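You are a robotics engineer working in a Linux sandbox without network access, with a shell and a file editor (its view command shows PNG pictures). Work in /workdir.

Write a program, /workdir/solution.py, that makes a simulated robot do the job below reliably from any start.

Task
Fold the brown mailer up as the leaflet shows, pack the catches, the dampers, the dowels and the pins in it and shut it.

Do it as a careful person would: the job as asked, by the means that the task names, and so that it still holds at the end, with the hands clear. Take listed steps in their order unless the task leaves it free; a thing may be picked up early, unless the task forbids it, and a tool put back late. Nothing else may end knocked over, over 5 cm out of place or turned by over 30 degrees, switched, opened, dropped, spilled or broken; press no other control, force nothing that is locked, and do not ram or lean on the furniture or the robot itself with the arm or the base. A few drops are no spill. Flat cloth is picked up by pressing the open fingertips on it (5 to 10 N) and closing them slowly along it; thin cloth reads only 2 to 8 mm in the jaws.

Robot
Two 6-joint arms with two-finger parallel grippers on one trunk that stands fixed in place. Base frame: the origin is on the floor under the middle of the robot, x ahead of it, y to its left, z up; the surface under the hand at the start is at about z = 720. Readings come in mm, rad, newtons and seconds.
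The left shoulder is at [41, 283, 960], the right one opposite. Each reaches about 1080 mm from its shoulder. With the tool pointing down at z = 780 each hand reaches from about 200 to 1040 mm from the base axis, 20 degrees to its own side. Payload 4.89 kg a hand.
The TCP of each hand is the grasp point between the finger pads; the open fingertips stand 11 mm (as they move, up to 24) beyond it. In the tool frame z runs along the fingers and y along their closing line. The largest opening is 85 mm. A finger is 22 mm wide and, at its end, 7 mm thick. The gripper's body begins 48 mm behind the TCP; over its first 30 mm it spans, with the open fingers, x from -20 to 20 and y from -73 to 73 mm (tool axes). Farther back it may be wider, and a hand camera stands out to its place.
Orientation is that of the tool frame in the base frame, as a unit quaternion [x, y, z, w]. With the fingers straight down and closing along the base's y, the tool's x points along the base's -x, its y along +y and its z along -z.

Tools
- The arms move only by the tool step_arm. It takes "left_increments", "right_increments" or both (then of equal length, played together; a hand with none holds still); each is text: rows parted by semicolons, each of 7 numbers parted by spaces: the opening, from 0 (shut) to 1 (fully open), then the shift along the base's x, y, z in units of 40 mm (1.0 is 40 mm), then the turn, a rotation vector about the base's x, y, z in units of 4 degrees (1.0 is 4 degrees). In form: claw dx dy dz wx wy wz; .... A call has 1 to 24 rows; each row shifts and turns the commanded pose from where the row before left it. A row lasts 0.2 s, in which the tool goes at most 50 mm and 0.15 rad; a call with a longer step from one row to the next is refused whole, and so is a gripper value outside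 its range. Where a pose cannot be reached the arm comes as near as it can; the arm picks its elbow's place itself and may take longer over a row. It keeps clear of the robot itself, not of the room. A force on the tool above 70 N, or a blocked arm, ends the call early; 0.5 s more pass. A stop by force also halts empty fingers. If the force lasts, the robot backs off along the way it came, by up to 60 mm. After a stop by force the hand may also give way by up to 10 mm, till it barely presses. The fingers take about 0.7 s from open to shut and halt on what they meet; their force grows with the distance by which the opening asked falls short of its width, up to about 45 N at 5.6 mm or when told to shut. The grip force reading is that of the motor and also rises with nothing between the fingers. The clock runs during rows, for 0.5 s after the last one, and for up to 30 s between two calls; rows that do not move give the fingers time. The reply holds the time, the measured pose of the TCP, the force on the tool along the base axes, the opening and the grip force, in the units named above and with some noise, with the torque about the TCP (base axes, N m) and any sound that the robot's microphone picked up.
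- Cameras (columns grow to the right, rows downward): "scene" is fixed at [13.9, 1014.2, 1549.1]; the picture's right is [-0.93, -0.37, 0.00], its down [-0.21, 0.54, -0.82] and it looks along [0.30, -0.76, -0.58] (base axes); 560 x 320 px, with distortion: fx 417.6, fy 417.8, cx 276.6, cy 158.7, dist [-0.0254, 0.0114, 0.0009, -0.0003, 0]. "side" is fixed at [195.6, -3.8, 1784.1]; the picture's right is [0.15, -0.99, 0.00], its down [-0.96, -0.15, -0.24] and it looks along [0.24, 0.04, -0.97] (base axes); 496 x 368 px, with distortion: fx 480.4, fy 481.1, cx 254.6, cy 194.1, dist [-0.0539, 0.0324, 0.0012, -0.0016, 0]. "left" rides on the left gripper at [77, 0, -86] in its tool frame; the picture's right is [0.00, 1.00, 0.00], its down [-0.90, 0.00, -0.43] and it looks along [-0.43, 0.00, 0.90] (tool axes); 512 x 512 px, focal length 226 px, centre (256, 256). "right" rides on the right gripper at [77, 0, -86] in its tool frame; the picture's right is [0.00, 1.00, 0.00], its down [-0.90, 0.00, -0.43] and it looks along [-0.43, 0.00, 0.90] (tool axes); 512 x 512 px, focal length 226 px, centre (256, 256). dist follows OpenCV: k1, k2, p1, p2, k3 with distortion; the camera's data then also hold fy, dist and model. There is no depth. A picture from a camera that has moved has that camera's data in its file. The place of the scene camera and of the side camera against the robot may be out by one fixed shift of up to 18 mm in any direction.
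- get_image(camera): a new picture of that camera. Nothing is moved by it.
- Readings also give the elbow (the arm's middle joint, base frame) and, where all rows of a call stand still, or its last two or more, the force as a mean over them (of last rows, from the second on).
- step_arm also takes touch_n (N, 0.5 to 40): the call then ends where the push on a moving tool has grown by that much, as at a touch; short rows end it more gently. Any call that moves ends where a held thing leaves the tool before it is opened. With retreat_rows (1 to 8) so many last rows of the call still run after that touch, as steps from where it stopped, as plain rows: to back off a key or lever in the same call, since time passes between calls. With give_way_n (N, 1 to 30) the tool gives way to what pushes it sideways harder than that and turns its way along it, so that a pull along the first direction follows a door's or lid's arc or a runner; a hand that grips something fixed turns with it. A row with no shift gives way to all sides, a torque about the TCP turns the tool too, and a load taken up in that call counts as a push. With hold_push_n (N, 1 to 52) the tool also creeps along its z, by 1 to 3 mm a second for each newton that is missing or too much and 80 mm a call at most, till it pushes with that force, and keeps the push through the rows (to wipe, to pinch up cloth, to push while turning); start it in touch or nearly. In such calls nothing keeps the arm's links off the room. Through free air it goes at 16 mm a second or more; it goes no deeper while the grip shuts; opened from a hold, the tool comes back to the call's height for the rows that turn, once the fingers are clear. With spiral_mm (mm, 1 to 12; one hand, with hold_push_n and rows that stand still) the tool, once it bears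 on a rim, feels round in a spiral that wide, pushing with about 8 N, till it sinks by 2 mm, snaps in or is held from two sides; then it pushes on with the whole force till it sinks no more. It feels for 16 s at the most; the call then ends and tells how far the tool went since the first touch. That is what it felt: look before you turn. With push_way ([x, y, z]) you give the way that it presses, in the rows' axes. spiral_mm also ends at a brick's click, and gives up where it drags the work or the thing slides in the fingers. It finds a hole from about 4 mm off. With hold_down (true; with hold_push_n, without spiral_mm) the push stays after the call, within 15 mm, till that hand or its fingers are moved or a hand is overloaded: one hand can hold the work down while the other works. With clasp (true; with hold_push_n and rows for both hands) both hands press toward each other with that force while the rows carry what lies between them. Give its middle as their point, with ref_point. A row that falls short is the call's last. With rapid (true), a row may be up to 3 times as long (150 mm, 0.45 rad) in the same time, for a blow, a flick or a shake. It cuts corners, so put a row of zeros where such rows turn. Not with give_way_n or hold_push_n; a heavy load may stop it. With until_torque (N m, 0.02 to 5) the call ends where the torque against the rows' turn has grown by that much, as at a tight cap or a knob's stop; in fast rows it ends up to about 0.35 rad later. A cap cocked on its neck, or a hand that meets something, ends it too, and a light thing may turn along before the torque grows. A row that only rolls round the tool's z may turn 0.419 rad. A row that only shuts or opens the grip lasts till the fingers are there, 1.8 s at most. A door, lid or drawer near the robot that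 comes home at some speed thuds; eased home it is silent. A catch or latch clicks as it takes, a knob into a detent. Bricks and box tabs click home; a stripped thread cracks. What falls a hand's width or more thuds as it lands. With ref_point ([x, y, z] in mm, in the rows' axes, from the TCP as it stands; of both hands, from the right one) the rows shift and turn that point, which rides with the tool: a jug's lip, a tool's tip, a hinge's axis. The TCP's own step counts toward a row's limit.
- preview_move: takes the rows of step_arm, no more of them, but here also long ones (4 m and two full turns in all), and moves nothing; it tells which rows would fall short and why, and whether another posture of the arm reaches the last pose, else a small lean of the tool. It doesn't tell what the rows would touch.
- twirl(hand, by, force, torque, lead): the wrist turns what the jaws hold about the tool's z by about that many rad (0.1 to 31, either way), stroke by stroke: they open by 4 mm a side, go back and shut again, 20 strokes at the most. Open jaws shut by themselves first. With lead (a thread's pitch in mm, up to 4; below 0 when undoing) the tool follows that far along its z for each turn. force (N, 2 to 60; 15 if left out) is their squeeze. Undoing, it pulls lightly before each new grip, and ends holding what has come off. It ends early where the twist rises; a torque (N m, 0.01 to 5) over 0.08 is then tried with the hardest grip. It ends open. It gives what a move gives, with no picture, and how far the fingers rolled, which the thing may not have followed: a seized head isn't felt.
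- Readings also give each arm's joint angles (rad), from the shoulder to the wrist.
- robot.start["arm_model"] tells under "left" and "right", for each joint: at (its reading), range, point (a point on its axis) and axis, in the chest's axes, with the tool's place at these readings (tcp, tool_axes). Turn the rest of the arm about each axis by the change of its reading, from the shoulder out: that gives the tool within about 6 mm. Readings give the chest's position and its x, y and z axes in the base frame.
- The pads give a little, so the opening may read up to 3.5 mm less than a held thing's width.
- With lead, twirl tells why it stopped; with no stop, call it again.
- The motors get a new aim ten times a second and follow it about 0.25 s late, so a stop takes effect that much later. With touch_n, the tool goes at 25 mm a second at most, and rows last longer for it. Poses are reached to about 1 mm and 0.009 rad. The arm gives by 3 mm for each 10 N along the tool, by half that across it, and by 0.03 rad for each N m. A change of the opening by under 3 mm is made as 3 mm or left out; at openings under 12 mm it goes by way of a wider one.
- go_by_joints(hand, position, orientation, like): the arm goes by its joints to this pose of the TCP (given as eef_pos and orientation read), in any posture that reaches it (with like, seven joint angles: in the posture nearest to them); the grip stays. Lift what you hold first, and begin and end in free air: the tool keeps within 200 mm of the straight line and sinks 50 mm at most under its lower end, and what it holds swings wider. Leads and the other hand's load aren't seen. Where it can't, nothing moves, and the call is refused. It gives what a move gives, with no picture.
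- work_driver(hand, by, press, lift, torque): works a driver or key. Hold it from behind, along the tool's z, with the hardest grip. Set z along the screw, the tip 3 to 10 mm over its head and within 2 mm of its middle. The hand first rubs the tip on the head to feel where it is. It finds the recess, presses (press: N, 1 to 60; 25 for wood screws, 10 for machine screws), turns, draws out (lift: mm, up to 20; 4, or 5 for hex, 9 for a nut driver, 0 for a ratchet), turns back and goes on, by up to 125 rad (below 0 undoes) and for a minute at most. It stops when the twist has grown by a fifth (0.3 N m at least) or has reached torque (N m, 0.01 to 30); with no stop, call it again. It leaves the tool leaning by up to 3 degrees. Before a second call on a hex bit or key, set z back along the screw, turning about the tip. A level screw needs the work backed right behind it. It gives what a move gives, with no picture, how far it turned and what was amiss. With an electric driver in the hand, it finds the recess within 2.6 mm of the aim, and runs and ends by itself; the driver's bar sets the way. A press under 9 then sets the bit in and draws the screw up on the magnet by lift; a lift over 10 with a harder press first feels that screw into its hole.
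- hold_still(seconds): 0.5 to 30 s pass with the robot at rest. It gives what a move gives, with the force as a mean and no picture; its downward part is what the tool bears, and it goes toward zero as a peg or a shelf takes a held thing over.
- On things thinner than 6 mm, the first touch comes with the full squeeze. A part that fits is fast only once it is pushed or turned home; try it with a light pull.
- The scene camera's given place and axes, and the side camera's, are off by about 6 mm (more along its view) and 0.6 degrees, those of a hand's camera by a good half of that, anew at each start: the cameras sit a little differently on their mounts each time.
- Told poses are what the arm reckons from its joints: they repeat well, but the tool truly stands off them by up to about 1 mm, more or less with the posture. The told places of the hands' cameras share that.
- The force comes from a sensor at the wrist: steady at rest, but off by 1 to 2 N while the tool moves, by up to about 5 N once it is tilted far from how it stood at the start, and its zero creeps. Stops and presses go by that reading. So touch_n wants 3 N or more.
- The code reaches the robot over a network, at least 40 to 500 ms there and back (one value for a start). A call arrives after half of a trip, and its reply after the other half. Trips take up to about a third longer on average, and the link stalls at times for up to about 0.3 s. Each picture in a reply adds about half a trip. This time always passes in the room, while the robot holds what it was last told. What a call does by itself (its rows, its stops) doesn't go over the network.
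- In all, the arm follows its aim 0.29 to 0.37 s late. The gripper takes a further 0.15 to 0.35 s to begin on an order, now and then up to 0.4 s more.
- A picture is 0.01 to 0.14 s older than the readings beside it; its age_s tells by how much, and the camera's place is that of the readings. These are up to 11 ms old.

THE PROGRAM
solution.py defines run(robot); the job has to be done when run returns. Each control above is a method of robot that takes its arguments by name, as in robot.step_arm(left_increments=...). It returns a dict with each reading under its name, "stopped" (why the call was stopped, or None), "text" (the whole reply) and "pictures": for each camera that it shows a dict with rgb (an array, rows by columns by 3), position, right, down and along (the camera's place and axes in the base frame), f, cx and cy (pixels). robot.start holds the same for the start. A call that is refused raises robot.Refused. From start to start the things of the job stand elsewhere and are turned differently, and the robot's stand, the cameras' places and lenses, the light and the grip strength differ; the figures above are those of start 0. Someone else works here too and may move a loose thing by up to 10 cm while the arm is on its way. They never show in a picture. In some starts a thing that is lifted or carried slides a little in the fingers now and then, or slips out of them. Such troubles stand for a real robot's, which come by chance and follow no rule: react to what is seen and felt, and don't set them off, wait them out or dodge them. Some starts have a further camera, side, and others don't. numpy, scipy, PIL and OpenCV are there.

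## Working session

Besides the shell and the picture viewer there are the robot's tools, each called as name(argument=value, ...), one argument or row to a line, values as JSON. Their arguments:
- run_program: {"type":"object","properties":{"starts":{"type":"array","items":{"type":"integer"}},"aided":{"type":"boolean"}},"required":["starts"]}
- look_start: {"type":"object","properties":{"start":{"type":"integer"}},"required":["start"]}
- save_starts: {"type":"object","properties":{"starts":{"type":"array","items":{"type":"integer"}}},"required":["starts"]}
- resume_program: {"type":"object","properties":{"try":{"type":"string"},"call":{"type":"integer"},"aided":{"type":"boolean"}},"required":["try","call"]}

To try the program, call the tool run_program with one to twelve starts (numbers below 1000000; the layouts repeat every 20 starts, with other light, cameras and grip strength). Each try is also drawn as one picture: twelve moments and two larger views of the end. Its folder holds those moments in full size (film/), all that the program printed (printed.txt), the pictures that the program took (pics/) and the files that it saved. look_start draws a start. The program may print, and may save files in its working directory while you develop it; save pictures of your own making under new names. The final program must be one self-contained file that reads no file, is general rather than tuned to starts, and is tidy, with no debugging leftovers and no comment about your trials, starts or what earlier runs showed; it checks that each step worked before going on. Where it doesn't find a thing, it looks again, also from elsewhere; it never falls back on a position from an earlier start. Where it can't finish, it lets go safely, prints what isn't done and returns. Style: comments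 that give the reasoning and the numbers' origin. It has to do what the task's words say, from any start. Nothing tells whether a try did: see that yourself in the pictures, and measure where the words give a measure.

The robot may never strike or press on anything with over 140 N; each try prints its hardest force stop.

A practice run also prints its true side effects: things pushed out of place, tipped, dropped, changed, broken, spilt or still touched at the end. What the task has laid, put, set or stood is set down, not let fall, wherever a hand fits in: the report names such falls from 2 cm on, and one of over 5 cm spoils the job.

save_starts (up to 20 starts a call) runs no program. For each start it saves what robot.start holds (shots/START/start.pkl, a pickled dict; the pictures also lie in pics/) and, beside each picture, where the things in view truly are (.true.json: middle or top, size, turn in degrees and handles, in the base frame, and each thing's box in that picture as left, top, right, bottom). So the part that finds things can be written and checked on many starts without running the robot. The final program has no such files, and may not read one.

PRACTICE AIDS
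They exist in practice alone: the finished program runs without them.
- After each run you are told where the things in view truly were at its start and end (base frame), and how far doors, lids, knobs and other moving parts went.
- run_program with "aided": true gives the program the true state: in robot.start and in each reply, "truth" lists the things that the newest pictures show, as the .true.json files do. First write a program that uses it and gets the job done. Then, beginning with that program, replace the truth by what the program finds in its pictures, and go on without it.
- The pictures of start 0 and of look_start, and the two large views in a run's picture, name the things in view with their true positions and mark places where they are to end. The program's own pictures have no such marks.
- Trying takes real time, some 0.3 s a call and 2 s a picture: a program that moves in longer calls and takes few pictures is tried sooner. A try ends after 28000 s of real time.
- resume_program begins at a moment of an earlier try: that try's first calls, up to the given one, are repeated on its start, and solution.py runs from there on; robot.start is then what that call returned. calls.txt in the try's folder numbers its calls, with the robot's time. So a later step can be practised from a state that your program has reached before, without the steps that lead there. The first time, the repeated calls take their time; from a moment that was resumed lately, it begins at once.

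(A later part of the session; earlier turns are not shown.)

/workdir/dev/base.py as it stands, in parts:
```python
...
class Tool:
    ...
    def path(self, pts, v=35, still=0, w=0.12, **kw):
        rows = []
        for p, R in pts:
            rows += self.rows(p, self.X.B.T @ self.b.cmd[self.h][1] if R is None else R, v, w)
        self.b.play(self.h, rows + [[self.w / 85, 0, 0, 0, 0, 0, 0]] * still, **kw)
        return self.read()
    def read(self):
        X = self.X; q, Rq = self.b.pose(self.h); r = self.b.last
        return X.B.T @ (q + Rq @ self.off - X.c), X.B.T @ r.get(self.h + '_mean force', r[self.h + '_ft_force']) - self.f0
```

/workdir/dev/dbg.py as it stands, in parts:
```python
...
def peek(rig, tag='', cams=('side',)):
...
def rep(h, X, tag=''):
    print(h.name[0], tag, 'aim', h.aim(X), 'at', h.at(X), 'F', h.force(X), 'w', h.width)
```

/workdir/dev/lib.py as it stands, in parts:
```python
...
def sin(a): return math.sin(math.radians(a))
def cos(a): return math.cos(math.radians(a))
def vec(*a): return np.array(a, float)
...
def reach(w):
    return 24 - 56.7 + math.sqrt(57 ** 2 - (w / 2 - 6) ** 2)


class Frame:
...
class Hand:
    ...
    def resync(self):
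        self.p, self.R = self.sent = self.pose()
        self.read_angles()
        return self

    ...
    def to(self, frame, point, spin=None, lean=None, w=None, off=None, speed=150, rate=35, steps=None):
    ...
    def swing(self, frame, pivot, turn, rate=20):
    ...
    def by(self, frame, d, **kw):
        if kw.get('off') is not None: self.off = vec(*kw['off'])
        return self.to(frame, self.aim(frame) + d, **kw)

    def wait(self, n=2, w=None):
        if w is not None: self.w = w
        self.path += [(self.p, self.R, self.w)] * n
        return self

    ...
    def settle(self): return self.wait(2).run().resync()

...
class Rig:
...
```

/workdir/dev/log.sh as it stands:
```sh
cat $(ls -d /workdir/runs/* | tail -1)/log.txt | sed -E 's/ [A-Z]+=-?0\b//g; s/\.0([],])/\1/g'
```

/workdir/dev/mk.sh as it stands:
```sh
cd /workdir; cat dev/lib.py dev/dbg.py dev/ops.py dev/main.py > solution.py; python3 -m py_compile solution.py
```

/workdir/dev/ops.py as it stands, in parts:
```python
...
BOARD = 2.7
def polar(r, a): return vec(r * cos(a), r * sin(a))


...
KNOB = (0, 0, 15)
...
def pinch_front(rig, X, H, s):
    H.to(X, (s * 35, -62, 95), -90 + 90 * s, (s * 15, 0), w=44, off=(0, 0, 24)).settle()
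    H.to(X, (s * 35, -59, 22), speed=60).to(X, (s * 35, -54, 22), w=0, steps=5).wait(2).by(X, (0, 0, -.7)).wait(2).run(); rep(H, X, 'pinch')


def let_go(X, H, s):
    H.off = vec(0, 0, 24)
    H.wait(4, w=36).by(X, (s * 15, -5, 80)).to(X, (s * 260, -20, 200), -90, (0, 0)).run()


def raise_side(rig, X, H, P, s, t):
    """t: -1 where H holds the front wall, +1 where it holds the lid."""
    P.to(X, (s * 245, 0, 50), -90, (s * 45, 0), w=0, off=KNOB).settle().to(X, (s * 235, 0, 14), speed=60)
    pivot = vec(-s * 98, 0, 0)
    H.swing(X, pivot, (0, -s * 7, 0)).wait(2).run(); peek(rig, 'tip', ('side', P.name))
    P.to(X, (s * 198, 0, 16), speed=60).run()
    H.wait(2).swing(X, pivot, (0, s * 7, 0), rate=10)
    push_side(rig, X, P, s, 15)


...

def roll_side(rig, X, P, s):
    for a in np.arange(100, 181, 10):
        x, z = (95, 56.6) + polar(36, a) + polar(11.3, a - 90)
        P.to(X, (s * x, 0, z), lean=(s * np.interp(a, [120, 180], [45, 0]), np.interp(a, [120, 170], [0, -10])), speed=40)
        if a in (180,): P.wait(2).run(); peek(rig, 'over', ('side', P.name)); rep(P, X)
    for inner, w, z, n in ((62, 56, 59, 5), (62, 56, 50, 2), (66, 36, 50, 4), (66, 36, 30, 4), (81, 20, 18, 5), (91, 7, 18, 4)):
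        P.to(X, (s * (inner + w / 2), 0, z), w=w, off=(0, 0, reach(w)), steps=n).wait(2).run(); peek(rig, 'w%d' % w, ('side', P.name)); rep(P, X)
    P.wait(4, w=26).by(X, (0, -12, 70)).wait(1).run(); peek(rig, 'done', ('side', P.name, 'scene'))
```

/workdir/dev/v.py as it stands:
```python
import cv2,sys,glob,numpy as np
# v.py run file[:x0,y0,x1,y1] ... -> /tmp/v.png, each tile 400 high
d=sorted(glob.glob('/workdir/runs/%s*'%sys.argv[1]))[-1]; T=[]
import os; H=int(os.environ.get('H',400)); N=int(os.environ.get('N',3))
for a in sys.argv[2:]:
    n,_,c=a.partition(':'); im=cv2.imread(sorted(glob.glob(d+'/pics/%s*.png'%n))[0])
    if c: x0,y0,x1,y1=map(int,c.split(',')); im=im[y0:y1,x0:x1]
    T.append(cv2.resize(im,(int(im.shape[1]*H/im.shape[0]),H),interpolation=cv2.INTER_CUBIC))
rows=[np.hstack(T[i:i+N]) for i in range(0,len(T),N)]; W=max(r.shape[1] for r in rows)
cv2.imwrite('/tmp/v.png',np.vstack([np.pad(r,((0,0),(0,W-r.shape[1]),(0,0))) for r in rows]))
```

```bash
cd /workdir; for r in 024 025; do echo == $r; cat runs/${r}_*/log.txt | sed -E 's/ [A-Z]+=-?0\b//g; s/\.0([],])/\1/g' | cut -c1-170 | tail -28; done
```

```text
== 024
r  aim [ 30.  -40.    2.5] at [ 30.1 -40.3   2.3] F [0.1 0.4 2. ] w 2.9
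#34 back 40 BW=18 FW=50 ([467, 6, 721], -97, 0)
r  aim [ 30.  -40.    2.5] at [ 30.  -41.1   2.1] F [0.8 0.4 3.4] w 2.9
r 110 aim [ 30.  -40.    2.5] at [ 29.9 -40.8   2.5] F [-1.5  2.1  0.5] w 2.9
#36 held BW=19 FW=110 ([467, 6, 722], -97, 0)
#38 back 20 BW=19 FW=90 ([467, 6, 721], -97, 0)
r  aim [ 30.  -40.    2.5] at [ 29.9 -40.8   2.5] F [-0.9  2.   1.7] w 2.9
#40 back 30 BW=18 FW=80 ([467, 6, 722], -97, 0)
r  aim [ 30.  -40.    2.5] at [ 29.8 -40.8   2.5] F [-0.4  1.   1.6] w 2.9
#42 back 40 BW=18 FW=70 ([467, 6, 721], -97, 0)
r  aim [ 30.  -40.    2.5] at [ 30.3 -41.    2.6] F [-1.   0.3  2.4] w 2.9
r 130 aim [ 30.  -40.    2.5] at [ 29.8 -40.3   2.8] F [-1.5  2.9 -0.4] w 2.9
#44 held BW=19 FW=130 ([466, 6, 722], -97, 0)
#46 back 20 BW=18 FW=110 ([467, 6, 721], -97, 0)
r  aim [ 30.  -40.    2.5] at [ 29.9 -40.6   2.7] F [-1.1  2.5  0.5] w 2.9
#48 back 30 BW=18 FW=100 ([466, 6, 721], -97, 0)
r  aim [ 30.  -40.    2.5] at [ 30.  -41.    2.6] F [-1.4  2.   0. ] w 2.9
#50 back 40 BW=18 FW=90 ([467, 6, 721], -97, 0)
r  aim [ 30.  -40.    2.5] at [ 29.7 -41.    2.8] F [-1.1  2.7  1.7] w 2.9
r 145 aim [ 30.  -40.    2.5] at [ 28.4 -39.9   7.6] F [-1.  -4.7 23.5] w 3.5
#52 held BW=19 FW=138 LFE=-6 RFE=-6 ROW=1 ([467, 7, 724], -97, 2)
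#54 back 20 BW=18 FW=125 LFE=-1 RFE=-1 ROW=1 ([466, 6, 721], -97, 0)
r  aim [ 30.  -40.    2.5] at [ 29.4 -40.7   2.8] F [-1.6  3.2  1.9] w 2.9
#56 back 30 BW=18 FW=115 LFE=-1 RFE=-1 ROW=1 ([466, 6, 721], -97, 0)
r  aim [ 30.  -40.    2.5] at [ 29.6 -40.8   3.3] F [-1.1  2.7  1.4] w 2.9
#58 back 40 BW=18 FW=105 LFE=-1 RFE=-1 ROW=1 ([466, 6, 721], -97, 0)
r  aim [ 30.  -40.    2.5] at [ 29.3 -40.6   3. ] F [-1.5  1.4  3.1] w 2.9
#60 end BW=18 FW=78 LFE=-1 RFE=-1 ROW=1 ([470, 6, 739], -97, 18)
== 025
spin 0 lean 0 y -200 z -15 x min 220 
spin 0 lean 0 y -200 z 30 x min 210 
spin 0 lean 0 y -200 z 70 x min 170 
spin 0 lean 0 y -200 z 120 x min None 
spin -90 lean 0 y 0 z -15 x min 180 right hand would fall short: row 13, 14, 15, 16, 17, 18, 19, 20, 21, 22, 23, 24 (row 13: the arm would meet the robot's body; short by
spin -90 lean 0 y 0 z 30 x min 180 
spin -90 lean 0 y 0 z 70 x min 180 
spin -90 lean 0 y 0 z 120 x min None 
spin -90 lean 0 y -200 z -15 x min 250 
spin -90 lean 0 y -200 z 30 x min 240 
spin -90 lean 0 y -200 z 70 x min 210 
spin -90 lean 0 y -200 z 120 x min None 
spin 0 lean -20 y 0 z -15 x min 250 right hand would fall short: row 6, 7, 8, 9, 10, 11, 12, 13, 14, 15, 16, 17, 18, 19, 20, 21, 22, 23, 24 (row 6: the arm would meet the
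spin 0 lean -20 y 0 z 30 x min 220 
spin 0 lean -20 y 0 z 70 x min 180 
spin 0 lean -20 y 0 z 120 x min 70 
spin 0 lean -20 y -200 z -15 x min 290 
spin 0 lean -20 y -200 z 30 x min 290 
spin 0 lean -20 y -200 z 70 x min 290 
spin 0 lean -20 y -200 z 120 x min 240 
spin 0 lean -45 y 0 z -15 x min 290 right hand would fall short: row 2, 3, 4, 5, 6, 7, 8, 9, 10, 11, 12, 13, 14, 15, 16, 17, 18, 19, 20, 21, 22, 23, 24 (row 2: the arm wo
spin 0 lean -45 y 0 z 30 x min 270 
spin 0 lean -45 y 0 z 70 x min 190 
spin 0 lean -45 y 0 z 120 x min 180 
spin 0 lean -45 y -200 z -15 x min 300 
spin 0 lean -45 y -200 z 30 x min 290 
spin 0 lean -45 y -200 z 70 x min 290 
spin 0 lean -45 y -200 z 120 x min 290 
```

```bash
cd /workdir
python3 - <<'E'
s=open('dev/ops.py').read()
s=s[:s.index('def roll_side')]+'''def straddle(X, P, s, skew, along, gap, w, z, steps):
    out, side = polar(1, -skew), polar(1, 90 - skew)
    gap -= max(0, along - 11) * sin(skew) / cos(skew)
    x, y = vec(99.35, -55) + along * side + (gap - w / 2) * out
    return P.to(X, (s * x, y, z), -90 - s * skew, (0, 0), w=w, off=(0, 0, reach(w)), steps=steps)


def roll_side(rig, X, P, s, H=None):
    def show(tag): P.wait(2).run(); peek(rig, tag, ('side', P.name)); rep(P, X)
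    skew = 50 if H else 0
    for a in np.arange(100, 181, 10):
        x, z = (95, 56.6) + polar(37, a) + polar(12.3, a - 90)
        P.to(X, (s * x, np.interp(a, [90, 150], [0, -5 if H else -25]), z), -90 - s * np.interp(a, [120, 170], [0, skew]), (s * np.interp(a, [110, 170], [45, 0]), 0), speed=40)
    show('over')
    if H:
        straddle(X, P, s, 50, 0, 18, 80, 60, 8).wait(2)
        straddle(X, P, s, 50, 0, 18, 80, 47, 3); show('down')
        straddle(X, P, s, 50, 0, -1, 61, 47, 5).wait(2).run()
        H.swing(X, (0, 54, 1.35), (8, 0, 0)); show('corner')
        straddle(X, P, s, 50, 0, -1, 58, 34, 5); show('deeper')
        for skew, along in ((50, 0), (40, 4), (30, 8), (15, 16), (0, 25)):
            straddle(X, P, s, skew, along, 0, (21 + (along + 11) * sin(skew)) / cos(skew), 24, 4)
            if skew in (50, 30, 0): show('skew %d' % skew)
    else:
        straddle(X, P, s, 0, 30, 18, 56, 60, 6).wait(2)
        straddle(X, P, s, 0, 30, 18, 56, 50, 2)
        straddle(X, P, s, 0, 30, 0, 38, 50, 4); show('w38')
        straddle(X, P, s, 0, 30, 0, 34, 30, 5); show('w34')
        straddle(X, P, s, 0, 30, 0, 21, 22, 4); show('w21')
    straddle(X, P, s, 0, 30, -1, 7, 20, 5); show('clamp')
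    P.by(X, (0, 0, -4), speed=6); show('push')
'''
open('dev/ops.py','w').write(s)
E
cat > dev/main.py <<'E'
def run(robot):
    rig = Rig(robot); L, R = rig.left, rig.right
    X = Frame(437, 16, -90)
    L.angles[0] = 180; R.angles[0] = 270; L.resync(); R.resync(); L.off = vec(*KNOB); R.w = 0; L.w = 0
    roll_side(rig, X, L, -1, R)
    L.wait(4, w=26).by(X, (0, 0, 70)).wait(1).run(); peek(rig, 'done', ('side', 'left', 'scene'))
E
sh dev/mk.sh; sed -n '97,101p' runs/031_start15/calls.txt | cut -c1-150
```

```text
97 204.8 s get_image
98 205.1 s get_image
99 207.4 s step_arm
100 207.7 s get_image
101 208.0 s get_image
```

resume_program(
  try="031_start15",
  call=99,
  aided=true,
)

```text
start 15: the program ran to its end; ended at 247 s after 32 calls; force stops 0; side effects: wr box lid is still touched; wr box flap is still touched; picture: runs/032_start15/film.png
truly, at the start (base frame, mm): brown mailer middle [435.0, 15.0, 721.0], turned -97.0 degrees; catches middle [494.0, 334.0, 729.0], turned -6.0 degrees; brown mailer inside top [439.0, 14.0, 723.0], turned -97.0 degrees; dampers middle [599.0, 290.0, 729.0], turned 107.0 degrees; dowels middle [502.0, -266.0, 729.0], turned 2.0 degrees; pins middle [390.0, -317.0, 729.0], turned -91.0 degrees; brown mailer right lid wing middle [583.0, -111.0, 721.0], turned to 0.0 degrees (shut 90.0, open 0.0); brown mailer right back ear middle [500.0, -113.0, 721.0], turned to 0.0 degrees (shut 90.0, open 0.0); brown mailer tuck flap middle [671.0, -14.0, 721.0], turned to -0.0 degrees (shut 90.0, open 0.0); mailer leaflet middle [822.0, 32.0, 853.0], turned -80.0 degrees; brown mailer lid middle [595.0, -5.0, 721.0], turned to -0.0 degrees (shut 90.0, open 0.0); brown mailer right inner wall middle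 [412.0, -171.0, 721.0], turned to 0.0 degrees (shut 90.0, open 0.0); brown mailer left lid wing middle [609.0, 101.0, 721.0], turned to 0.0 degrees (shut 90.0, open 0.0); brown mailer right wall top middle [416.0, -141.0, 721.0], turned to 0.0 degrees (shut 90.0, open 0.0); brown mailer back wall middle [516.0, 5.0, 721.0], turned to -0.0 degrees (shut 90.0, open 0.0); brown mailer right outer wall middle [420.0, -111.0, 721.0], turned to -0.0 degrees (shut 90.0, open 0.0)
truly, at the end (base frame, mm): brown mailer middle [432.0, 20.0, 723.0], turned -91.0 degrees; catches middle [494.0, 334.0, 729.0], turned -6.0 degrees; brown mailer inside top [436.0, 19.0, 724.0], turned -91.0 degrees; dampers middle [599.0, 290.0, 729.0], turned 107.0 degrees; dowels middle [502.0, -266.0, 729.0], turned 2.0 degrees; pins middle [390.0, -317.0, 729.0], turned -91.0 degrees; brown mailer tuck flap middle [466.0, 17.0, 905.0], turned to 0.5 degrees (shut 90.0, open 0.0); brown mailer left inner wall middle [433.0, 128.0, 786.0], turned to 68.3 degrees (shut 90.0, open 0.0); brown mailer left lid wing middle [479.0, 124.0, 832.0], turned to -1.5 degrees (shut 90.0, open 0.0); brown mailer left wall top middle [434.0, 152.0, 771.0], turned to 35.0 degrees (shut 90.0, open 0.0); brown mailer left front ear middle [393.0, 118.0, 756.0], turned to 82.7 degrees (shut 90.0, open 0.0); brown mailer lid middle [477.0, 17.0, 830.0], turned to 6.4 degrees (shut 90.0, open 0.0); brown mailer right lid wing middle [475.0, -90.0, 829.0], turned to 0.1 degrees (shut 90.0, open 0.0); brown mailer left outer wall middle [433.0, 135.0, 746.0], turned to 51.1 degrees (shut 90.0, open 0.0); brown mailer front wall middle [369.0, 20.0, 749.0], turned to 72.2 degrees (shut 90.0, open 0.0); brown mailer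 back wall middle [485.0, 18.0, 750.0], turned to 91.6 degrees (shut 90.0, open 0.0)
truly, parts that move: brown mailer right lid wing turns from 90 (shut) to 0 (open) degrees: 0 at the start, 0 to 0.1 on the way, 0.1 at the end; brown mailer right back ear turns from 90 (shut) to 0 (open) degrees: 0 at the start, 0 to 87.3 on the way, 77 at the end; brown mailer tuck flap turns from 90 (shut) to 0 (open) degrees: -0 at the start, -2.3 to 3.5 on the way, 0.5 at the end; brown mailer lid turns from 90 (shut) to 0 (open) degrees: -0 at the start, -0.5 to 10.9 on the way, 6.4 at the end; brown mailer right inner wall turns from 90 (shut) to 0 (open) degrees: 0 at the start, 0 to 4.3 on the way, 1.3 at the end; brown mailer left lid wing turns from 90 (shut) to 0 (open) degrees: 0 at the start, -5 to 0.1 on the way, -1.5 at the end; brown mailer right wall top turns from 90 (shut) to 0 (open) degrees: 0 at the start, 0 to 5.1 on the way, 1.3 at the end; brown mailer back wall turns from 90 (shut) to 0 (open) degrees: -0 at the start, -0 to 91.6 on the way, 91.6 at the end
```

```bash
cd /workdir; sh dev/log.sh
```

```text
#3 over BW=86 LBE=90 LFE=101 LIW=27 LOW=90 LWT=63 L=4 TF=1 ([434, 15, 722], -89, 0)
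l  aim [-58.   -5.   68.9] at [-58.2  -5.5  69.6] F [-1.7 -0.1  3.2] w 0.0
#6 down FW=72 LBE=89 LFE=90 LIW=70 LOW=86 LWT=47 L=5 TF=4 ([425, 16, 722], -90, 0)
l  aim [-85.2 -38.1  47. ] at [-84.5 -38.3  48.2] F [0.2 0.2 5.1] w 81.2
#10 corner FW=72 LBE=89 LFE=91 LIW=76 LLW=-4 LOW=88 LWT=50 L=10 TF=-1 ([435, 13, 723], -89, 1)
l  aim [-79.1 -30.9  47. ] at [-80.7 -32.3  45.1] F [-4.7 -3.1 -0.6] w 62.1
#13 deeper FW=72 LBE=90 LFE=93 LIW=93 LLW=-4 LOW=90 LWT=43 L=10 TF=-1 ([435, 13, 722], -89, 1)
l  aim [-80.1 -32.   34. ] at [-80.7 -31.9  38.6] F [-4.8 -0.6 14.5] w 62.1
#16 skew 50 FW=72 LBE=89 LFE=89 LIW=105 LLW=-4 LOW=89 LWT=38 L=10 TF=-1 ([435, 14, 722], -89, 0)
l  aim [-84.6 -37.5  24. ] at [-83.3 -34.5  33.3] F [-0.7  3.4 23.6] w 56.8
#19 skew 30 FW=73 LBE=89 LFE=89 LIW=109 LLW=-4 LOW=89 LWT=38 L=9 TF=-1 ([433, 16, 722], -90, 0)
l  aim [-88.1 -39.3  24. ] at [-86.5 -40.   28.8] F [ 2.5 -5.3 16.1] w 43.2
#22 skew 0 FW=74 LBE=90 LFE=89 LIW=110 LLW=-4 LOW=89 LWT=39 L=10 TF=-1 ([435, 17, 722], -91, 0)
l  aim [-88.8 -30.   24. ] at [-88.2 -32.2  27.4] F [-0.9 -7.8 13.2] w 26.7
#25 clamp FW=75 LBE=90 LFE=89 LIW=114 LLW=-5 LOW=90 LWT=43 L=11 TF=-2 ([439, 19, 722], -92, 0)
l  aim [-94.8 -25.   20. ] at [-92.5 -27.2  25. ] F [ 5.8 -8.5 15.7] w 23.2
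#28 push FW=77 LBE=90 LFE=89 LIW=116 LLW=-5 LOW=90 LWT=51 L=11 TF=-2 ([439, 19, 722], -92, 0)
l  aim [-94.8 -25.   16. ] at [-95.  -26.9  22. ] F [ 0.2 -7.2 21.6] w 18.0
#32 done FW=72 LBE=88 LFE=83 LIW=68 LLW=-2 LOW=51 LWT=35 L=6 ([432, 20, 723], -91, 1)
```

```bash
cd /workdir; ls runs/032_start15/pics | grep png | tr '\n' ' '; python3 - <<'E'
import glob,os
f=sorted(glob.glob('runs/032_start15/pics/*left.png'))
os.system('python3 dev/v.py 032 '+' '.join(os.path.basename(x)[:-4]+':100,130,412,442' for x in f[-9:-6]))
E
```

```text
132_side.png 133_left.png 135_side.png 136_left.png 140_side.png 141_left.png 143_side.png 144_left.png 146_side.png 147_left.png 149_side.png 150_left.png 153_side.png 154_left.png 156_side.png 157_left.png 159_side.png 160_left.png 162_side.png 163_left.png 164_scene.png 
```

View /tmp/v.png

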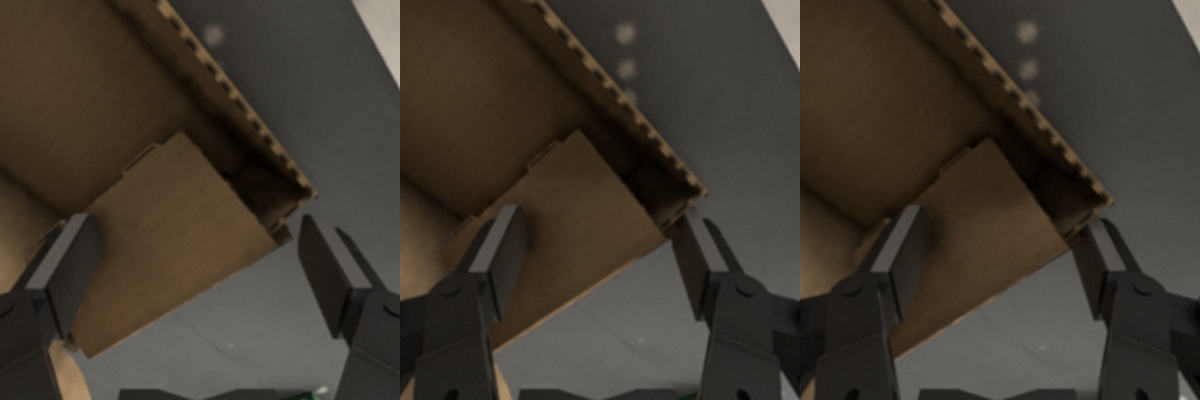

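```bash
cd /workdir
python3 - <<'E'
s=open('dev/ops.py').read()
s=s[:s.index('def raise_side')]+'''def raise_side(rig, X, H, P, s):
    P.to(X, (s * 245, 0, 50), -90, (s * 45, 0), w=0, off=KNOB).settle().to(X, (s * 235, 0, 14), speed=60)
    pivot, hinge = vec(-s * 98, 0, 0), vec(0, -54, BOARD / 2)
    H.swing(X, hinge, (10, 0, 0)).swing(X, pivot, (0, -s * 7, 0)).wait(2).run()
    P.to(X, (s * 198, 0, 16), speed=60).run()
    H.wait(2).swing(X, pivot, (0, s * 7, 0), rate=10)
    for a in np.arange(15, 96, 5):
        x, z = (98, 1.35) + polar(92, a) + polar(11.3, a - 90)
        P.to(X, (s * x, 0, z), speed=50)
    P.wait(2).to(X, (s * 200, 0, 110), speed=80).run()
    H.swing(X, hinge, (-10, 0, 0)).run(); peek(rig, 'up', ('side', P.name))


def pinch_lid(rig, X, H, s, sag):
    hinge, x, w = vec(54, BOARD / 2), s * 50, 60
    at = lambda r, a, back=0: (x, *(hinge + polar(r, a) + polar(back, a - 90)))
    H.to(X, (s * 200, 60, 260), -90 + 90 * s, (0, 10), w=w, off=(0, 0, 24)).to(X, at(235, sag), lean=(0, 15)).settle()
    H.to(X, at(180, sag), speed=80).to(X, at(175, 75), speed=60).to(X, at(150, 75), w=30, steps=4).to(X, at(150, 75), w=0, steps=4).wait(3)
    H.swing(X, (0, *hinge), (15, 0, 0)).by(X, (0, 0, -1.5)).wait(2).run(); rep(H, X, 'lid')
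    peek(rig, 'lid', ('side', 'right'))


def span(X, P, s, inner, outer, steps):
    """Put the two fingertips' pad faces at these points (given for the right side)."""
    d = vec(*outer) - inner
    w, skew = np.linalg.norm(d), math.degrees(math.atan2(-d[1], d[0]))
    lean = polar(math.degrees(math.asin(-d[2] / w)), -skew)
    return P.to(X, (inner + d / 2) * (s, 1, 1), -90 - s * skew, lean * (s, 1), w=w, off=(0, 0, reach(w)), steps=steps)


def roll_side(rig, X, P, s, H=None):
    def show(tag): P.wait(2).run(); peek(rig, tag, ('side', P.name)); rep(P, X)
    y, jaw = (-16, vec(47, -56, -21)) if H else (-10, vec(56, 0, -16))
    w = np.linalg.norm(jaw)
    inner = vec(205, y, 130)
    P.to(X, (inner + jaw / 2) * (s, 1, 1), -90 - s * (50 if H else 0), w=w, off=(0, 0, reach(w)))
    span(X, P, s, inner, inner + jaw, 12).settle()
    for a in np.arange(35, 91, 5):
        x, z = (98, 1.35) + polar(88, a) + polar(17, a - 90)
        inner = vec(x, y, z); span(X, P, s, inner, inner + jaw, 8 if a == 35 else 1)
    for a in np.arange(95, 171, 5):
        x, z = (95, 56.6) + polar(np.interp(a, [90, 170], [33, 37]), a) + polar(np.interp(a, [90, 135, 170], [19, 13, 5]), a - 90)
        inner = vec(x, y, z); span(X, P, s, inner, inner + jaw, 1)
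    show('over')
    if H:
        span(X, P, s, inner, (94, -58, 45), 6).wait(2).run()
        H.swing(X, (0, 54, 1.35), (6, 0, 0)); show('corner')
        span(X, P, s, (60, -17, 42), (94, -58, 40), 6); show('deeper')
        for skew, along, z in ((50, -5, 30), (40, 2, 28), (30, 8, 26), (15, 16, 24), (0, 25, 24)):
            out, side = polar(1, -skew), polar(1, 90 - skew)
            outer = vec(99.35, -55) + along * side - (.5 + max(0, along - 11) * sin(skew) / cos(skew)) * out
            inner = outer - out * (outer[0] + 11 * sin(skew) - 77) / cos(skew)
            span(X, P, s, (*inner, z), (*outer, z), 4)
            if skew in (50, 30, 0): show('skew %d' % skew)
        y = -30
    else:
        span(X, P, s, inner, (99, y, 49), 5).wait(2); show('side')
        span(X, P, s, (64, y, 42), (99, y, 40), 6); show('deeper')
        span(X, P, s, (77, y, 24), (99, y, 24), 6); show('low')
    span(X, P, s, (91.5, y, 20), (98, y, 20), 5); show('clamp')
    P.by(X, (0, 0, -4), speed=6); show('push')
'''
open('dev/ops.py','w').write(s)
E
cat > dev/main.py <<'E'
def run(robot):
    rig = Rig(robot); L, R = rig.left, rig.right
    X = Frame(440, 18, -90)
    L.angles[0] = 90; R.angles[0] = 180; L.resync(); R.resync(); R.off = vec(*KNOB); R.w = 0; L.w = 0
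    raise_side(rig, X, L, R, 1)
    let_go(X, L, -1); pinch_front(rig, X, R, 1)
    raise_side(rig, X, R, L, -1)
    pinch_lid(rig, X, L, -1, 63)
    let_go(X, R, 1); peek(rig, 'free', ('side', 'right'))
    roll_side(rig, X, R, 1, L)
    R.wait(4, w=26).by(X, (0, 0, 70)).wait(1).run(); peek(rig, 'done', ('side', 'right', 'scene'))
E
sh dev/mk.sh; sed -n '69,73p' runs/030_start15/calls.txt | cut -c1-150
```

```text
69 153.4 s get_image
70 156.6 s step_arm
71 156.8 s get_image
72 157.1 s get_image
73 158.9 s step_arm
```

resume_program(
  try="030_start15",
  call=70,
  aided=true,
)

```text
start 15: the program ran to its end; ended at 268 s after 59 calls; force stops 0; side effects: wr box lid is still touched; wr box flap is still touched; picture: runs/033_start15/film.png
truly, at the start (base frame, mm): brown mailer middle [435.0, 15.0, 721.0], turned -97.0 degrees; catches middle [494.0, 334.0, 729.0], turned -6.0 degrees; brown mailer inside top [439.0, 14.0, 723.0], turned -97.0 degrees; dampers middle [599.0, 290.0, 729.0], turned 107.0 degrees; dowels middle [502.0, -266.0, 729.0], turned 2.0 degrees; pins middle [390.0, -317.0, 729.0], turned -91.0 degrees; brown mailer right lid wing middle [583.0, -111.0, 721.0], turned to 0.0 degrees (shut 90.0, open 0.0); brown mailer right back ear middle [500.0, -113.0, 721.0], turned to 0.0 degrees (shut 90.0, open 0.0); brown mailer tuck flap middle [671.0, -14.0, 721.0], turned to -0.0 degrees (shut 90.0, open 0.0); mailer leaflet middle [822.0, 32.0, 853.0], turned -80.0 degrees; brown mailer lid middle [595.0, -5.0, 721.0], turned to -0.0 degrees (shut 90.0, open 0.0); brown mailer right inner wall middle [412.0, -171.0, 721.0], turned to 0.0 degrees (shut 90.0, open 0.0); brown mailer left lid wing middle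 [609.0, 101.0, 721.0], turned to 0.0 degrees (shut 90.0, open 0.0); brown mailer right wall top middle [416.0, -141.0, 721.0], turned to 0.0 degrees (shut 90.0, open 0.0); brown mailer back wall middle [516.0, 5.0, 721.0], turned to -0.0 degrees (shut 90.0, open 0.0); brown mailer right outer wall middle [420.0, -111.0, 721.0], turned to -0.0 degrees (shut 90.0, open 0.0)
truly, at the end (base frame, mm): brown mailer middle [435.0, 17.0, 721.0], turned -90.0 degrees; catches middle [494.0, 334.0, 729.0], turned -6.0 degrees; brown mailer inside top [439.0, 17.0, 723.0], turned -90.0 degrees; dampers middle [599.0, 290.0, 729.0], turned 107.0 degrees; dowels middle [502.0, -266.0, 729.0], turned 2.0 degrees; pins middle [390.0, -317.0, 729.0], turned -91.0 degrees; brown mailer tuck flap middle [475.0, 17.0, 904.0], turned to -0.7 degrees (shut 90.0, open 0.0); brown mailer right lid wing middle [484.0, -90.0, 829.0], turned to 0.1 degrees (shut 90.0, open 0.0); brown mailer right front ear middle [395.0, -81.0, 754.0], turned to 82.3 degrees (shut 90.0, open 0.0); brown mailer lid middle [483.0, 17.0, 829.0], turned to 7.2 degrees (shut 90.0, open 0.0); brown mailer left lid wing middle [483.0, 124.0, 829.0], turned to 0.1 degrees (shut 90.0, open 0.0); brown mailer right back ear middle [466.0, -82.0, 748.0], turned to 80.0 degrees (shut 90.0, open 0.0); brown mailer right outer wall middle [435.0, -107.0, 732.0], turned to 22.6 degrees (shut 90.0, open 0.0); brown mailer right wall top middle [435.0, -135.0, 744.0], turned to -1.1 degrees (shut 90.0, open 0.0); brown mailer right inner wall middle [436.0, -163.0, 755.0], turned to -0.7 degrees (shut 90.0, open 0.0); brown mailer front wall middle [372.0, 17.0, 747.0], turned to 71.3 degrees (shut 90.0, open 0.0)
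truly, parts that move: brown mailer right lid wing turns from 90 (shut) to 0 (open) degrees: 0 at the start, 0 to 0.1 on the way, 0.1 at the end; brown mailer right back ear turns from 90 (shut) to 0 (open) degrees: 0 at the start, 0 to 143.5 on the way, 80 at the end; brown mailer tuck flap turns from 90 (shut) to 0 (open) degrees: -0 at the start, -1.3 to -0 on the way, -0.7 at the end; brown mailer lid turns from 90 (shut) to 0 (open) degrees: -0 at the start, -0.6 to 8.7 on the way, 7.2 at the end; brown mailer right inner wall turns from 90 (shut) to 0 (open) degrees: 0 at the start, -0.7 to 2 on the way, -0.7 at the end; brown mailer left lid wing turns from 90 (shut) to 0 (open) degrees: 0 at the start, 0 to 0.2 on the way, 0.1 at the end; brown mailer right wall top turns from 90 (shut) to 0 (open) degrees: 0 at the start, -1.1 to 2.2 on the way, -1.1 at the end; brown mailer back wall turns from 90 (shut) to 0 (open) degrees: -0 at the start, -0 to 87.7 on the way, 87 at the end
```

```bash
cd /workdir; sh dev/log.sh
```

```text
#8 up BW=62 FW=90 LBE=76 LFE=83 LOW=1 RFE=85 RIW=1 ROW=40 RWT=1 ([440, 18, 722], -90, 0)
r pinch aim [ 35.  -54.   21.3] at [ 35.  -53.2  22.3] F [-0.7  0.6  2.5] w 2.9
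#19 up BW=61 FW=89 LIW=1 LOW=40 LWT=1 RBE=77 RFE=84 RIW=1 ROW=39 RWT=1 ([441, 17, 722], -90, 0)
l lid aim [-50.   54.  149.8] at [-49.9  54.2 151.2] F [-1.   1.9  3.1] w 3.2
#25 lid BW=88 FW=90 L=3 RBE=82 RFE=84 RIW=1 ROW=37 RWT=1 TF=-1 ([440, 17, 721], -90, 0)
#28 free BW=87 LBE=81 LFE=83 LIW=1 LOW=36 LWT=1 L=3 TF=-1 ([439, 17, 721], -90, 0)
#33 over FW=72 L=3 RBE=78 RFE=82 RIW=-1 ROW=30 RWT=-1 ([437, 17, 721], -90, 0)
r  aim [ 82.9 -44.   57.4] at [ 83.4 -44.1  57.5] F [-0.1  0.3  0.6] w 76.0
#37 corner FW=88 L=8 RBE=77 RFE=82 RIW=-1 ROW=18 RWT=-1 TF=-1 ([437, 18, 721], -90, 0)
r  aim [ 76.7 -37.   56.5] at [ 77.3 -37.1  57.2] F [ 2.6 -1.7  0. ] w 59.7
#40 deeper FW=89 L=8 RBE=77 RFE=82 RIW=-1 ROW=18 RWT=-1 TF=-1 ([436, 18, 721], -90, 0)
r  aim [ 77.  -37.5  41. ] at [ 77.7 -37.9  41.1] F [ 2.1 -2.   0.8] w 53.9
#43 skew 50 FW=89 L=8 RBE=78 RFE=82 RIW=-1 ROW=18 RWT=-1 TF=-1 ([436, 18, 721], -90, 0)
r  aim [ 81.9 -42.   30. ] at [ 82.2 -42.6  30.6] F [ 0.1 -1.1  0.7] w 42.0
#46 skew 30 FW=84 L=8 RBE=78 RFE=83 RIW=-1 ROW=18 RWT=-1 TF=-1 ([436, 17, 721], -90, 0)
r  aim [ 87.2 -38.8  26. ] at [ 87.4 -38.8  26.4] F [-0.1 -0.7 -0.1] w 36.5
#49 skew 0 FW=72 L=8 RBE=78 RFE=88 RIW=-1 ROW=19 RWT=-1 TF=-1 ([436, 17, 721], -90, 0)
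r  aim [ 87.9 -30.   24. ] at [ 88.4 -30.2  24.7] F [-0.4 -0.4  0.1] w 21.5
#52 clamp FW=71 L=7 RBE=79 RFE=89 RIW=-1 ROW=20 RWT=-1 TF=-1 ([435, 17, 721], -90, 0)
r  aim [ 94.8 -30.   20. ] at [ 95.4 -29.9  20.5] F [-0.8  0.   0.4] w 5.5
#55 push FW=71 L=7 RBE=79 RFE=89 RIW=-1 ROW=21 RWT=-1 TF=-1 ([435, 17, 721], -90, 0)
r  aim [ 94.8 -30.   16. ] at [ 95.6 -30.3  16.1] F [-0.5 -0.1  0.4] w 5.5
#59 done FW=71 L=7 RBE=80 RFE=82 RIW=-1 ROW=22 RWT=-1 TF=-1 ([435, 17, 721], -90, 0)
```

```bash
cd /workdir; python3 - <<'E'
s=open('dev/ops.py').read()
s=s.replace("inner = vec(205, y, 130)","inner = vec(228, y, 110)")
s=s.replace('''    for a in np.arange(35, 91, 5):
        x, z = (98, 1.35) + polar(88, a) + polar(17, a - 90)
        inner = vec(x, y, z); span(X, P, s, inner, inner + jaw, 8 if a == 35 else 1)
''','''    inner = vec(228, y, 40); span(X, P, s, inner, inner + jaw, 4)
    for a in np.arange(30, 91, 4):
        x, z = (98, 1.35) + polar(114, a) + (np.interp(a, [30, 90], [14, 19]), np.interp(a, [30, 90], [-18, -26]))
        inner = vec(x, y, z); span(X, P, s, inner, inner + jaw, 3 if a == 30 else 1)
''')
open('dev/ops.py','w').write(s)
E
cat > dev/main.py <<'E'
def run(robot):
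    rig = Rig(robot); L, R = rig.left, rig.right
    X = Frame(440, 17, -90)
    L.angles[0] = 90; R.angles[0] = 180; L.resync(); R.resync(); R.off = vec(*KNOB); R.w = 36; L.w = 0
    roll_side(rig, X, R, 1, L)
    R.wait(4, w=26).by(X, (0, 0, 70)).wait(1).run(); peek(rig, 'done', ('side', 'right', 'scene'))
E
sh dev/mk.sh
```

```text
(no output)
```

resume_program(
  try="033_start15",
  call=96,
  aided=true,
)

```text
start 15: the program ran to its end; ended at 268 s after 31 calls; force stops 0; side effects: wr box lid is still touched; wr box flap is still touched; picture: runs/034_start15/film.png
truly, at the start (base frame, mm): brown mailer middle [435.0, 15.0, 721.0], turned -97.0 degrees; catches middle [494.0, 334.0, 729.0], turned -6.0 degrees; brown mailer inside top [439.0, 14.0, 723.0], turned -97.0 degrees; dampers middle [599.0, 290.0, 729.0], turned 107.0 degrees; dowels middle [502.0, -266.0, 729.0], turned 2.0 degrees; pins middle [390.0, -317.0, 729.0], turned -91.0 degrees; brown mailer right lid wing middle [583.0, -111.0, 721.0], turned to 0.0 degrees (shut 90.0, open 0.0); brown mailer right back ear middle [500.0, -113.0, 721.0], turned to 0.0 degrees (shut 90.0, open 0.0); brown mailer tuck flap middle [671.0, -14.0, 721.0], turned to -0.0 degrees (shut 90.0, open 0.0); mailer leaflet middle [822.0, 32.0, 853.0], turned -80.0 degrees; brown mailer lid middle [595.0, -5.0, 721.0], turned to -0.0 degrees (shut 90.0, open 0.0); brown mailer right inner wall middle [412.0, -171.0, 721.0], turned to 0.0 degrees (shut 90.0, open 0.0); brown mailer left lid wing middle [609.0, 101.0, 721.0], turned to 0.0 degrees (shut 90.0, open 0.0); brown mailer right wall top middle [416.0, -141.0, 721.0], turned to 0.0 degrees (shut 90.0, open 0.0);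 brown mailer back wall middle [516.0, 5.0, 721.0], turned to -0.0 degrees (shut 90.0, open 0.0); brown mailer right outer wall middle [420.0, -111.0, 721.0], turned to -0.0 degrees (shut 90.0, open 0.0)
truly, at the end (base frame, mm): brown mailer middle [436.0, 17.0, 722.0], turned -90.0 degrees; catches middle [494.0, 334.0, 729.0], turned -6.0 degrees; brown mailer inside top [440.0, 17.0, 723.0], turned -90.0 degrees; dampers middle [599.0, 290.0, 729.0], turned 107.0 degrees; dowels middle [502.0, -266.0, 729.0], turned 2.0 degrees; pins middle [390.0, -317.0, 729.0], turned -91.0 degrees; brown mailer tuck flap middle [475.0, 17.0, 905.0], turned to -0.9 degrees (shut 90.0, open 0.0); brown mailer right inner wall middle [437.0, -90.0, 786.0], turned to 38.6 degrees (shut 90.0, open 0.0); brown mailer right lid wing middle [484.0, -90.0, 830.0], turned to -0.9 degrees (shut 90.0, open 0.0); brown mailer right wall top middle [437.0, -114.0, 768.0], turned to 57.6 degrees (shut 90.0, open 0.0); brown mailer right front ear middle [397.0, -81.0, 754.0], turned to 82.3 degrees (shut 90.0, open 0.0); brown mailer lid middle [483.0, 17.0, 829.0], turned to 5.0 degrees (shut 90.0, open 0.0); brown mailer left lid wing middle [483.0, 124.0, 829.0], turned to 0.1 degrees (shut 90.0, open 0.0); brown mailer right outer wall middle [437.0, -98.0, 743.0], turned to 51.8 degrees (shut 90.0, open 0.0); brown mailer right back ear middle [467.0, -79.0, 747.0], turned to 87.6 degrees (shut 90.0, open 0.0); brown mailer front wall middle [374.0, 17.0, 748.0], turned to 72.2 degrees (shut 90.0, open 0.0)
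truly, parts that move: brown mailer right lid wing turns from 90 (shut) to 0 (open) degrees: 0 at the start, -1 to 0.1 on the way, -0.9 at the end; brown mailer right back ear turns from 90 (shut) to 0 (open) degrees: 0 at the start, 0 to 90.1 on the way, 87.6 at the end; brown mailer tuck flap turns from 90 (shut) to 0 (open) degrees: -0 at the start, -3.4 to -0 on the way, -0.9 at the end; brown mailer lid turns from 90 (shut) to 0 (open) degrees: -0 at the start, -0.5 to 8.2 on the way, 5 at the end; brown mailer right inner wall turns from 90 (shut) to 0 (open) degrees: 0 at the start, 0 to 67.2 on the way, 38.6 at the end; brown mailer left lid wing turns from 90 (shut) to 0 (open) degrees: 0 at the start, 0 to 0.1 on the way, 0.1 at the end; brown mailer right wall top turns from 90 (shut) to 0 (open) degrees: 0 at the start, 0 to 98.2 on the way, 57.6 at the end; brown mailer back wall turns from 90 (shut) to 0 (open) degrees: -0 at the start, -0 to 87.7 on the way, 87 at the end
```

```bash
cd /workdir; sh dev/log.sh
```

```text
#5 over FW=71 L=3 RBE=90 RFE=100 RIW=16 ROW=90 RWT=61 ([437, 18, 721], -90, 0)
r  aim [ 82.9 -44.   57.4] at [ 83.1 -44.2  57.7] F [ 1.4 -0.3  2.3] w 76.3
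#9 corner FW=84 L=6 RBE=90 RFE=90 RIW=13 RLW=-1 ROW=90 RWT=65 TF=-1 ([438, 19, 721], -91, 0)
r  aim [ 76.7 -37.   56.5] at [ 77.9 -37.9  56.5] F [ 2.8 -1.6  1.8] w 59.7
#12 deeper FW=85 L=6 RBE=90 RFE=90 RIW=24 RLW=-1 ROW=90 RWT=96 TF=-1 ([438, 19, 721], -91, 0)
r  aim [ 77.  -37.5  41. ] at [ 77.9 -38.1  42.5] F [ 3.8 -3.8  6.7] w 55.1
#15 skew 50 FW=86 L=6 RBE=90 RFE=90 RIW=54 RLW=-1 ROW=90 RWT=98 TF=-2 ([438, 19, 721], -90, 0)
r  aim [ 81.9 -42.   30. ] at [ 81.9 -42.9  31.7] F [ 0.1 -2.4  6.2] w 42.9
#18 skew 30 FW=86 L=6 RBE=90 RFE=90 RIW=56 RLW=-1 ROW=90 RWT=98 TF=-2 ([440, 17, 721], -89, 0)
r  aim [ 87.2 -38.8  26. ] at [ 87.3 -39.4  26.1] F [-0.7 -1.9  2.6] w 37.1
#21 skew 0 FW=86 L=8 RBE=90 RFE=90 RIW=58 RLW=-1 ROW=90 RWT=98 TF=-3 ([443, 18, 722], -89, 0)
r  aim [ 87.9 -30.   24. ] at [ 88.4 -31.7  24.3] F [ 1.6 -3.1  0.7] w 23.5
#24 clamp FW=85 L=8 RBE=89 RFE=89 RIW=66 RLW=-1 ROW=89 RWT=95 TF=-3 ([444, 16, 721], -89, 0)
r  aim [ 94.8 -30.   20. ] at [ 92.5 -30.8  24.1] F [-7.6 -4.4  9.9] w 20.3
#27 push FW=85 L=8 RBE=89 RFE=89 RIW=67 RLW=-1 ROW=89 RWT=94 TF=-3 ([444, 16, 721], -89, 0)
r  aim [ 94.8 -30.   16. ] at [ 92.6 -30.7  24.1] F [-6.6 -5.8 20.5] w 20.3
#31 done FW=72 L=5 RBE=88 RFE=82 RIW=39 RLW=-1 ROW=52 RWT=58 TF=-1 ([436, 17, 722], -90, 0)
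```

```bash
cd /workdir
python3 - <<'E'
s=open('dev/ops.py').read()
a=s.index("        for skew, along, z in")
s=s[:a]+'''        for skew, along, z in ((50, -5, 32), (40, 1, 30), (30, 7, 30), (15, 13, 30), (0, 19, 30)):
            out, side = polar(1, -skew), polar(1, 90 - skew)
            outer = vec(99.35, -55) + along * side - (.5 + max(0, along - 11) * sin(skew) / cos(skew)) * out
            inner = outer - out * (outer[0] + 11 * sin(skew) - 74) / cos(skew)
            span(X, P, s, (*inner, z), (*outer, z), 4)
        show('square'); y = -36
    else:
        span(X, P, s, inner, (99, y, 49), 5).wait(2); show('side')
        span(X, P, s, (64, y, 42), (99, y, 40), 6); show('deeper')
        span(X, P, s, (74, y, 30), (99, y, 30), 4)
    span(X, P, s, (65, y, 12), (100, y, 12), 5)
    span(X, P, s, (65, y, 6), (100, y, 6), 3); show('low')
    span(X, P, s, (80, y, 6), (99.5, y, 6), 6); show('half')
    span(X, P, s, (91.5, y, 6), (98, y, 6), 6); show('clamp')
    P.wait(3, w=0); show('hard')
'''
open('dev/ops.py','w').write(s)
E
sh dev/mk.sh
```

```text
(no output)
```

resume_program(
  try="033_start15",
  call=96,
  aided=true,
)

```text
start 15: the program ran to its end; ended at 274 s after 32 calls; force stops 0; side effects: wr box lid is still touched; wr box flap is still touched; picture: runs/035_start15/film.png
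truly, at the start (base frame, mm): brown mailer middle [435.0, 15.0, 721.0], turned -97.0 degrees; catches middle [494.0, 334.0, 729.0], turned -6.0 degrees; brown mailer inside top [439.0, 14.0, 723.0], turned -97.0 degrees; dampers middle [599.0, 290.0, 729.0], turned 107.0 degrees; dowels middle [502.0, -266.0, 729.0], turned 2.0 degrees; pins middle [390.0, -317.0, 729.0], turned -91.0 degrees; brown mailer right lid wing middle [583.0, -111.0, 721.0], turned to 0.0 degrees (shut 90.0, open 0.0); brown mailer right back ear middle [500.0, -113.0, 721.0], turned to 0.0 degrees (shut 90.0, open 0.0); brown mailer tuck flap middle [671.0, -14.0, 721.0], turned to -0.0 degrees (shut 90.0, open 0.0); mailer leaflet middle [822.0, 32.0, 853.0], turned -80.0 degrees; brown mailer lid middle [595.0, -5.0, 721.0], turned to -0.0 degrees (shut 90.0, open 0.0); brown mailer right inner wall middle [412.0, -171.0, 721.0], turned to 0.0 degrees (shut 90.0, open 0.0); brown mailer left lid wing middle [609.0, 101.0, 721.0], turned to 0.0 degrees (shut 90.0, open 0.0); brown mailer right wall top middle [416.0, -141.0, 721.0], turned to 0.0 degrees (shut 90.0, open 0.0); brown mailer back wall middle [516.0, 5.0, 721.0], turned to -0.0 degrees (shut 90.0, open 0.0); brown mailer right outer wall middle [420.0, -111.0, 721.0], turned to -0.0 degrees (shut 90.0, open 0.0)
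truly, at the end (base frame, mm): brown mailer middle [437.0, 17.0, 722.0], turned -89.0 degrees; catches middle [494.0, 334.0, 729.0], turned -6.0 degrees; brown mailer inside top [441.0, 17.0, 724.0], turned -89.0 degrees; dampers middle [599.0, 290.0, 729.0], turned 107.0 degrees; dowels middle [502.0, -266.0, 729.0], turned 2.0 degrees; pins middle [390.0, -317.0, 729.0], turned -91.0 degrees; brown mailer tuck flap middle [477.0, 19.0, 905.0], turned to 0.0 degrees (shut 90.0, open 0.0); brown mailer right inner wall middle [438.0, -87.0, 780.0], turned to 59.5 degrees (shut 90.0, open 0.0); brown mailer right front ear middle [398.0, -81.0, 755.0], turned to 82.3 degrees (shut 90.0, open 0.0); brown mailer right wall top middle [438.0, -114.0, 770.0], turned to 52.9 degrees (shut 90.0, open 0.0); brown mailer lid middle [485.0, 19.0, 829.0], turned to 4.9 degrees (shut 90.0, open 0.0); brown mailer right lid wing middle [486.0, -88.0, 831.0], turned to -0.9 degrees (shut 90.0, open 0.0); brown mailer right outer wall middle [438.0, -98.0, 745.0], turned to 51.9 degrees (shut 90.0, open 0.0); brown mailer left lid wing middle [484.0, 126.0, 829.0], turned to 0.1 degrees (shut 90.0, open 0.0); brown mailer right back ear middle [468.0, -78.0, 749.0], turned to 87.4 degrees (shut 90.0, open 0.0); brown mailer front wall middle [375.0, 17.0, 748.0], turned to 72.2 degrees (shut 90.0, open 0.0)
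truly, parts that move: brown mailer right lid wing turns from 90 (shut) to 0 (open) degrees: 0 at the start, -1 to 0.1 on the way, -0.9 at the end; brown mailer right back ear turns from 90 (shut) to 0 (open) degrees: 0 at the start, 0 to 90.1 on the way, 87.4 at the end; brown mailer tuck flap turns from 90 (shut) to 0 (open) degrees: -0 at the start, -2 to -0 on the way, 0 at the end; brown mailer lid turns from 90 (shut) to 0 (open) degrees: -0 at the start, -0 to 6.7 on the way, 4.9 at the end; brown mailer right inner wall turns from 90 (shut) to 0 (open) degrees: 0 at the start, 0 to 110.3 on the way, 59.5 at the end; brown mailer left lid wing turns from 90 (shut) to 0 (open) degrees: 0 at the start, 0 to 0.1 on the way, 0.1 at the end; brown mailer right wall top turns from 90 (shut) to 0 (open) degrees: 0 at the start, 0 to 98.2 on the way, 52.9 at the end; brown mailer back wall turns from 90 (shut) to 0 (open) degrees: -0 at the start, -0 to 87.3 on the way, 87 at the end
```

```bash
cd /workdir; sh dev/log.sh
```

```text
#5 over FW=71 L=3 RBE=90 RFE=100 RIW=16 ROW=90 RWT=61 ([437, 18, 721], -90, 0)
r  aim [ 82.9 -44.   57.4] at [ 83.1 -44.2  57.7] F [ 1.4 -0.3  2.3] w 76.3
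#9 corner FW=84 L=6 RBE=90 RFE=90 RIW=13 RLW=-1 ROW=90 RWT=65 TF=-1 ([438, 19, 721], -91, 0)
r  aim [ 76.7 -37.   56.5] at [ 77.9 -37.9  56.5] F [ 2.8 -1.6  1.8] w 59.7
#12 deeper FW=85 L=6 RBE=90 RFE=90 RIW=24 RLW=-1 ROW=90 RWT=96 TF=-1 ([438, 19, 721], -91, 0)
r  aim [ 77.  -37.5  41. ] at [ 78.  -38.2  42.5] F [ 3.7 -3.7  6.5] w 55.1
NOTE 13 ['stopped in row 22 (right hand): the held thing left the tool; the commanded pose is now the measured one']
#16 square FW=86 L=6 RBE=90 RFE=90 RIW=50 RLW=-1 ROW=90 RWT=98 TF=-2 ([442, 18, 722], -88, 0)
r  aim [ 86.4 -36.   30. ] at [ 87.2 -36.1  29.7] F [ 0.1 -2.1  0.4] w 25.5
#19 low FW=86 L=5 RBE=90 RFE=90 RIW=57 RLW=-1 ROW=90 RWT=98 ([439, 19, 722], -89, 0)
r  aim [ 82.5 -36.    6. ] at [ 82.9 -36.5   6.7] F [-0.2 -0.2  4.1] w 34.5
#22 half FW=84 L=5 RBE=89 RFE=89 RIW=78 RLW=-1 ROW=89 RWT=87 ([439, 18, 722], -89, 0)
r  aim [ 89.8 -36.    6. ] at [ 88.3 -36.1   6.3] F [-4.9 -0.5  2.6] w 23.5
#25 clamp FW=82 L=5 RBE=90 RFE=90 RIW=110 RLW=-1 ROW=90 RWT=70 ([439, 18, 721], -89, 0)
r  aim [ 94.8 -36.    6. ] at [ 94.6 -36.3   6.8] F [-2.3 -1.   4.8] w 9.6
#28 hard FW=82 L=5 RBE=90 RFE=90 RIW=110 RLW=-1 ROW=90 RWT=70 ([439, 18, 721], -89, 0)
r  aim [ 94.8 -36.    6. ] at [ 94.4 -36.3   6.8] F [-1.2 -0.3  3. ] w 9.6
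#32 done FW=72 L=5 RBE=87 RFE=82 RIW=60 RLW=-1 ROW=52 RWT=53 ([437, 17, 722], -89, 0)
```

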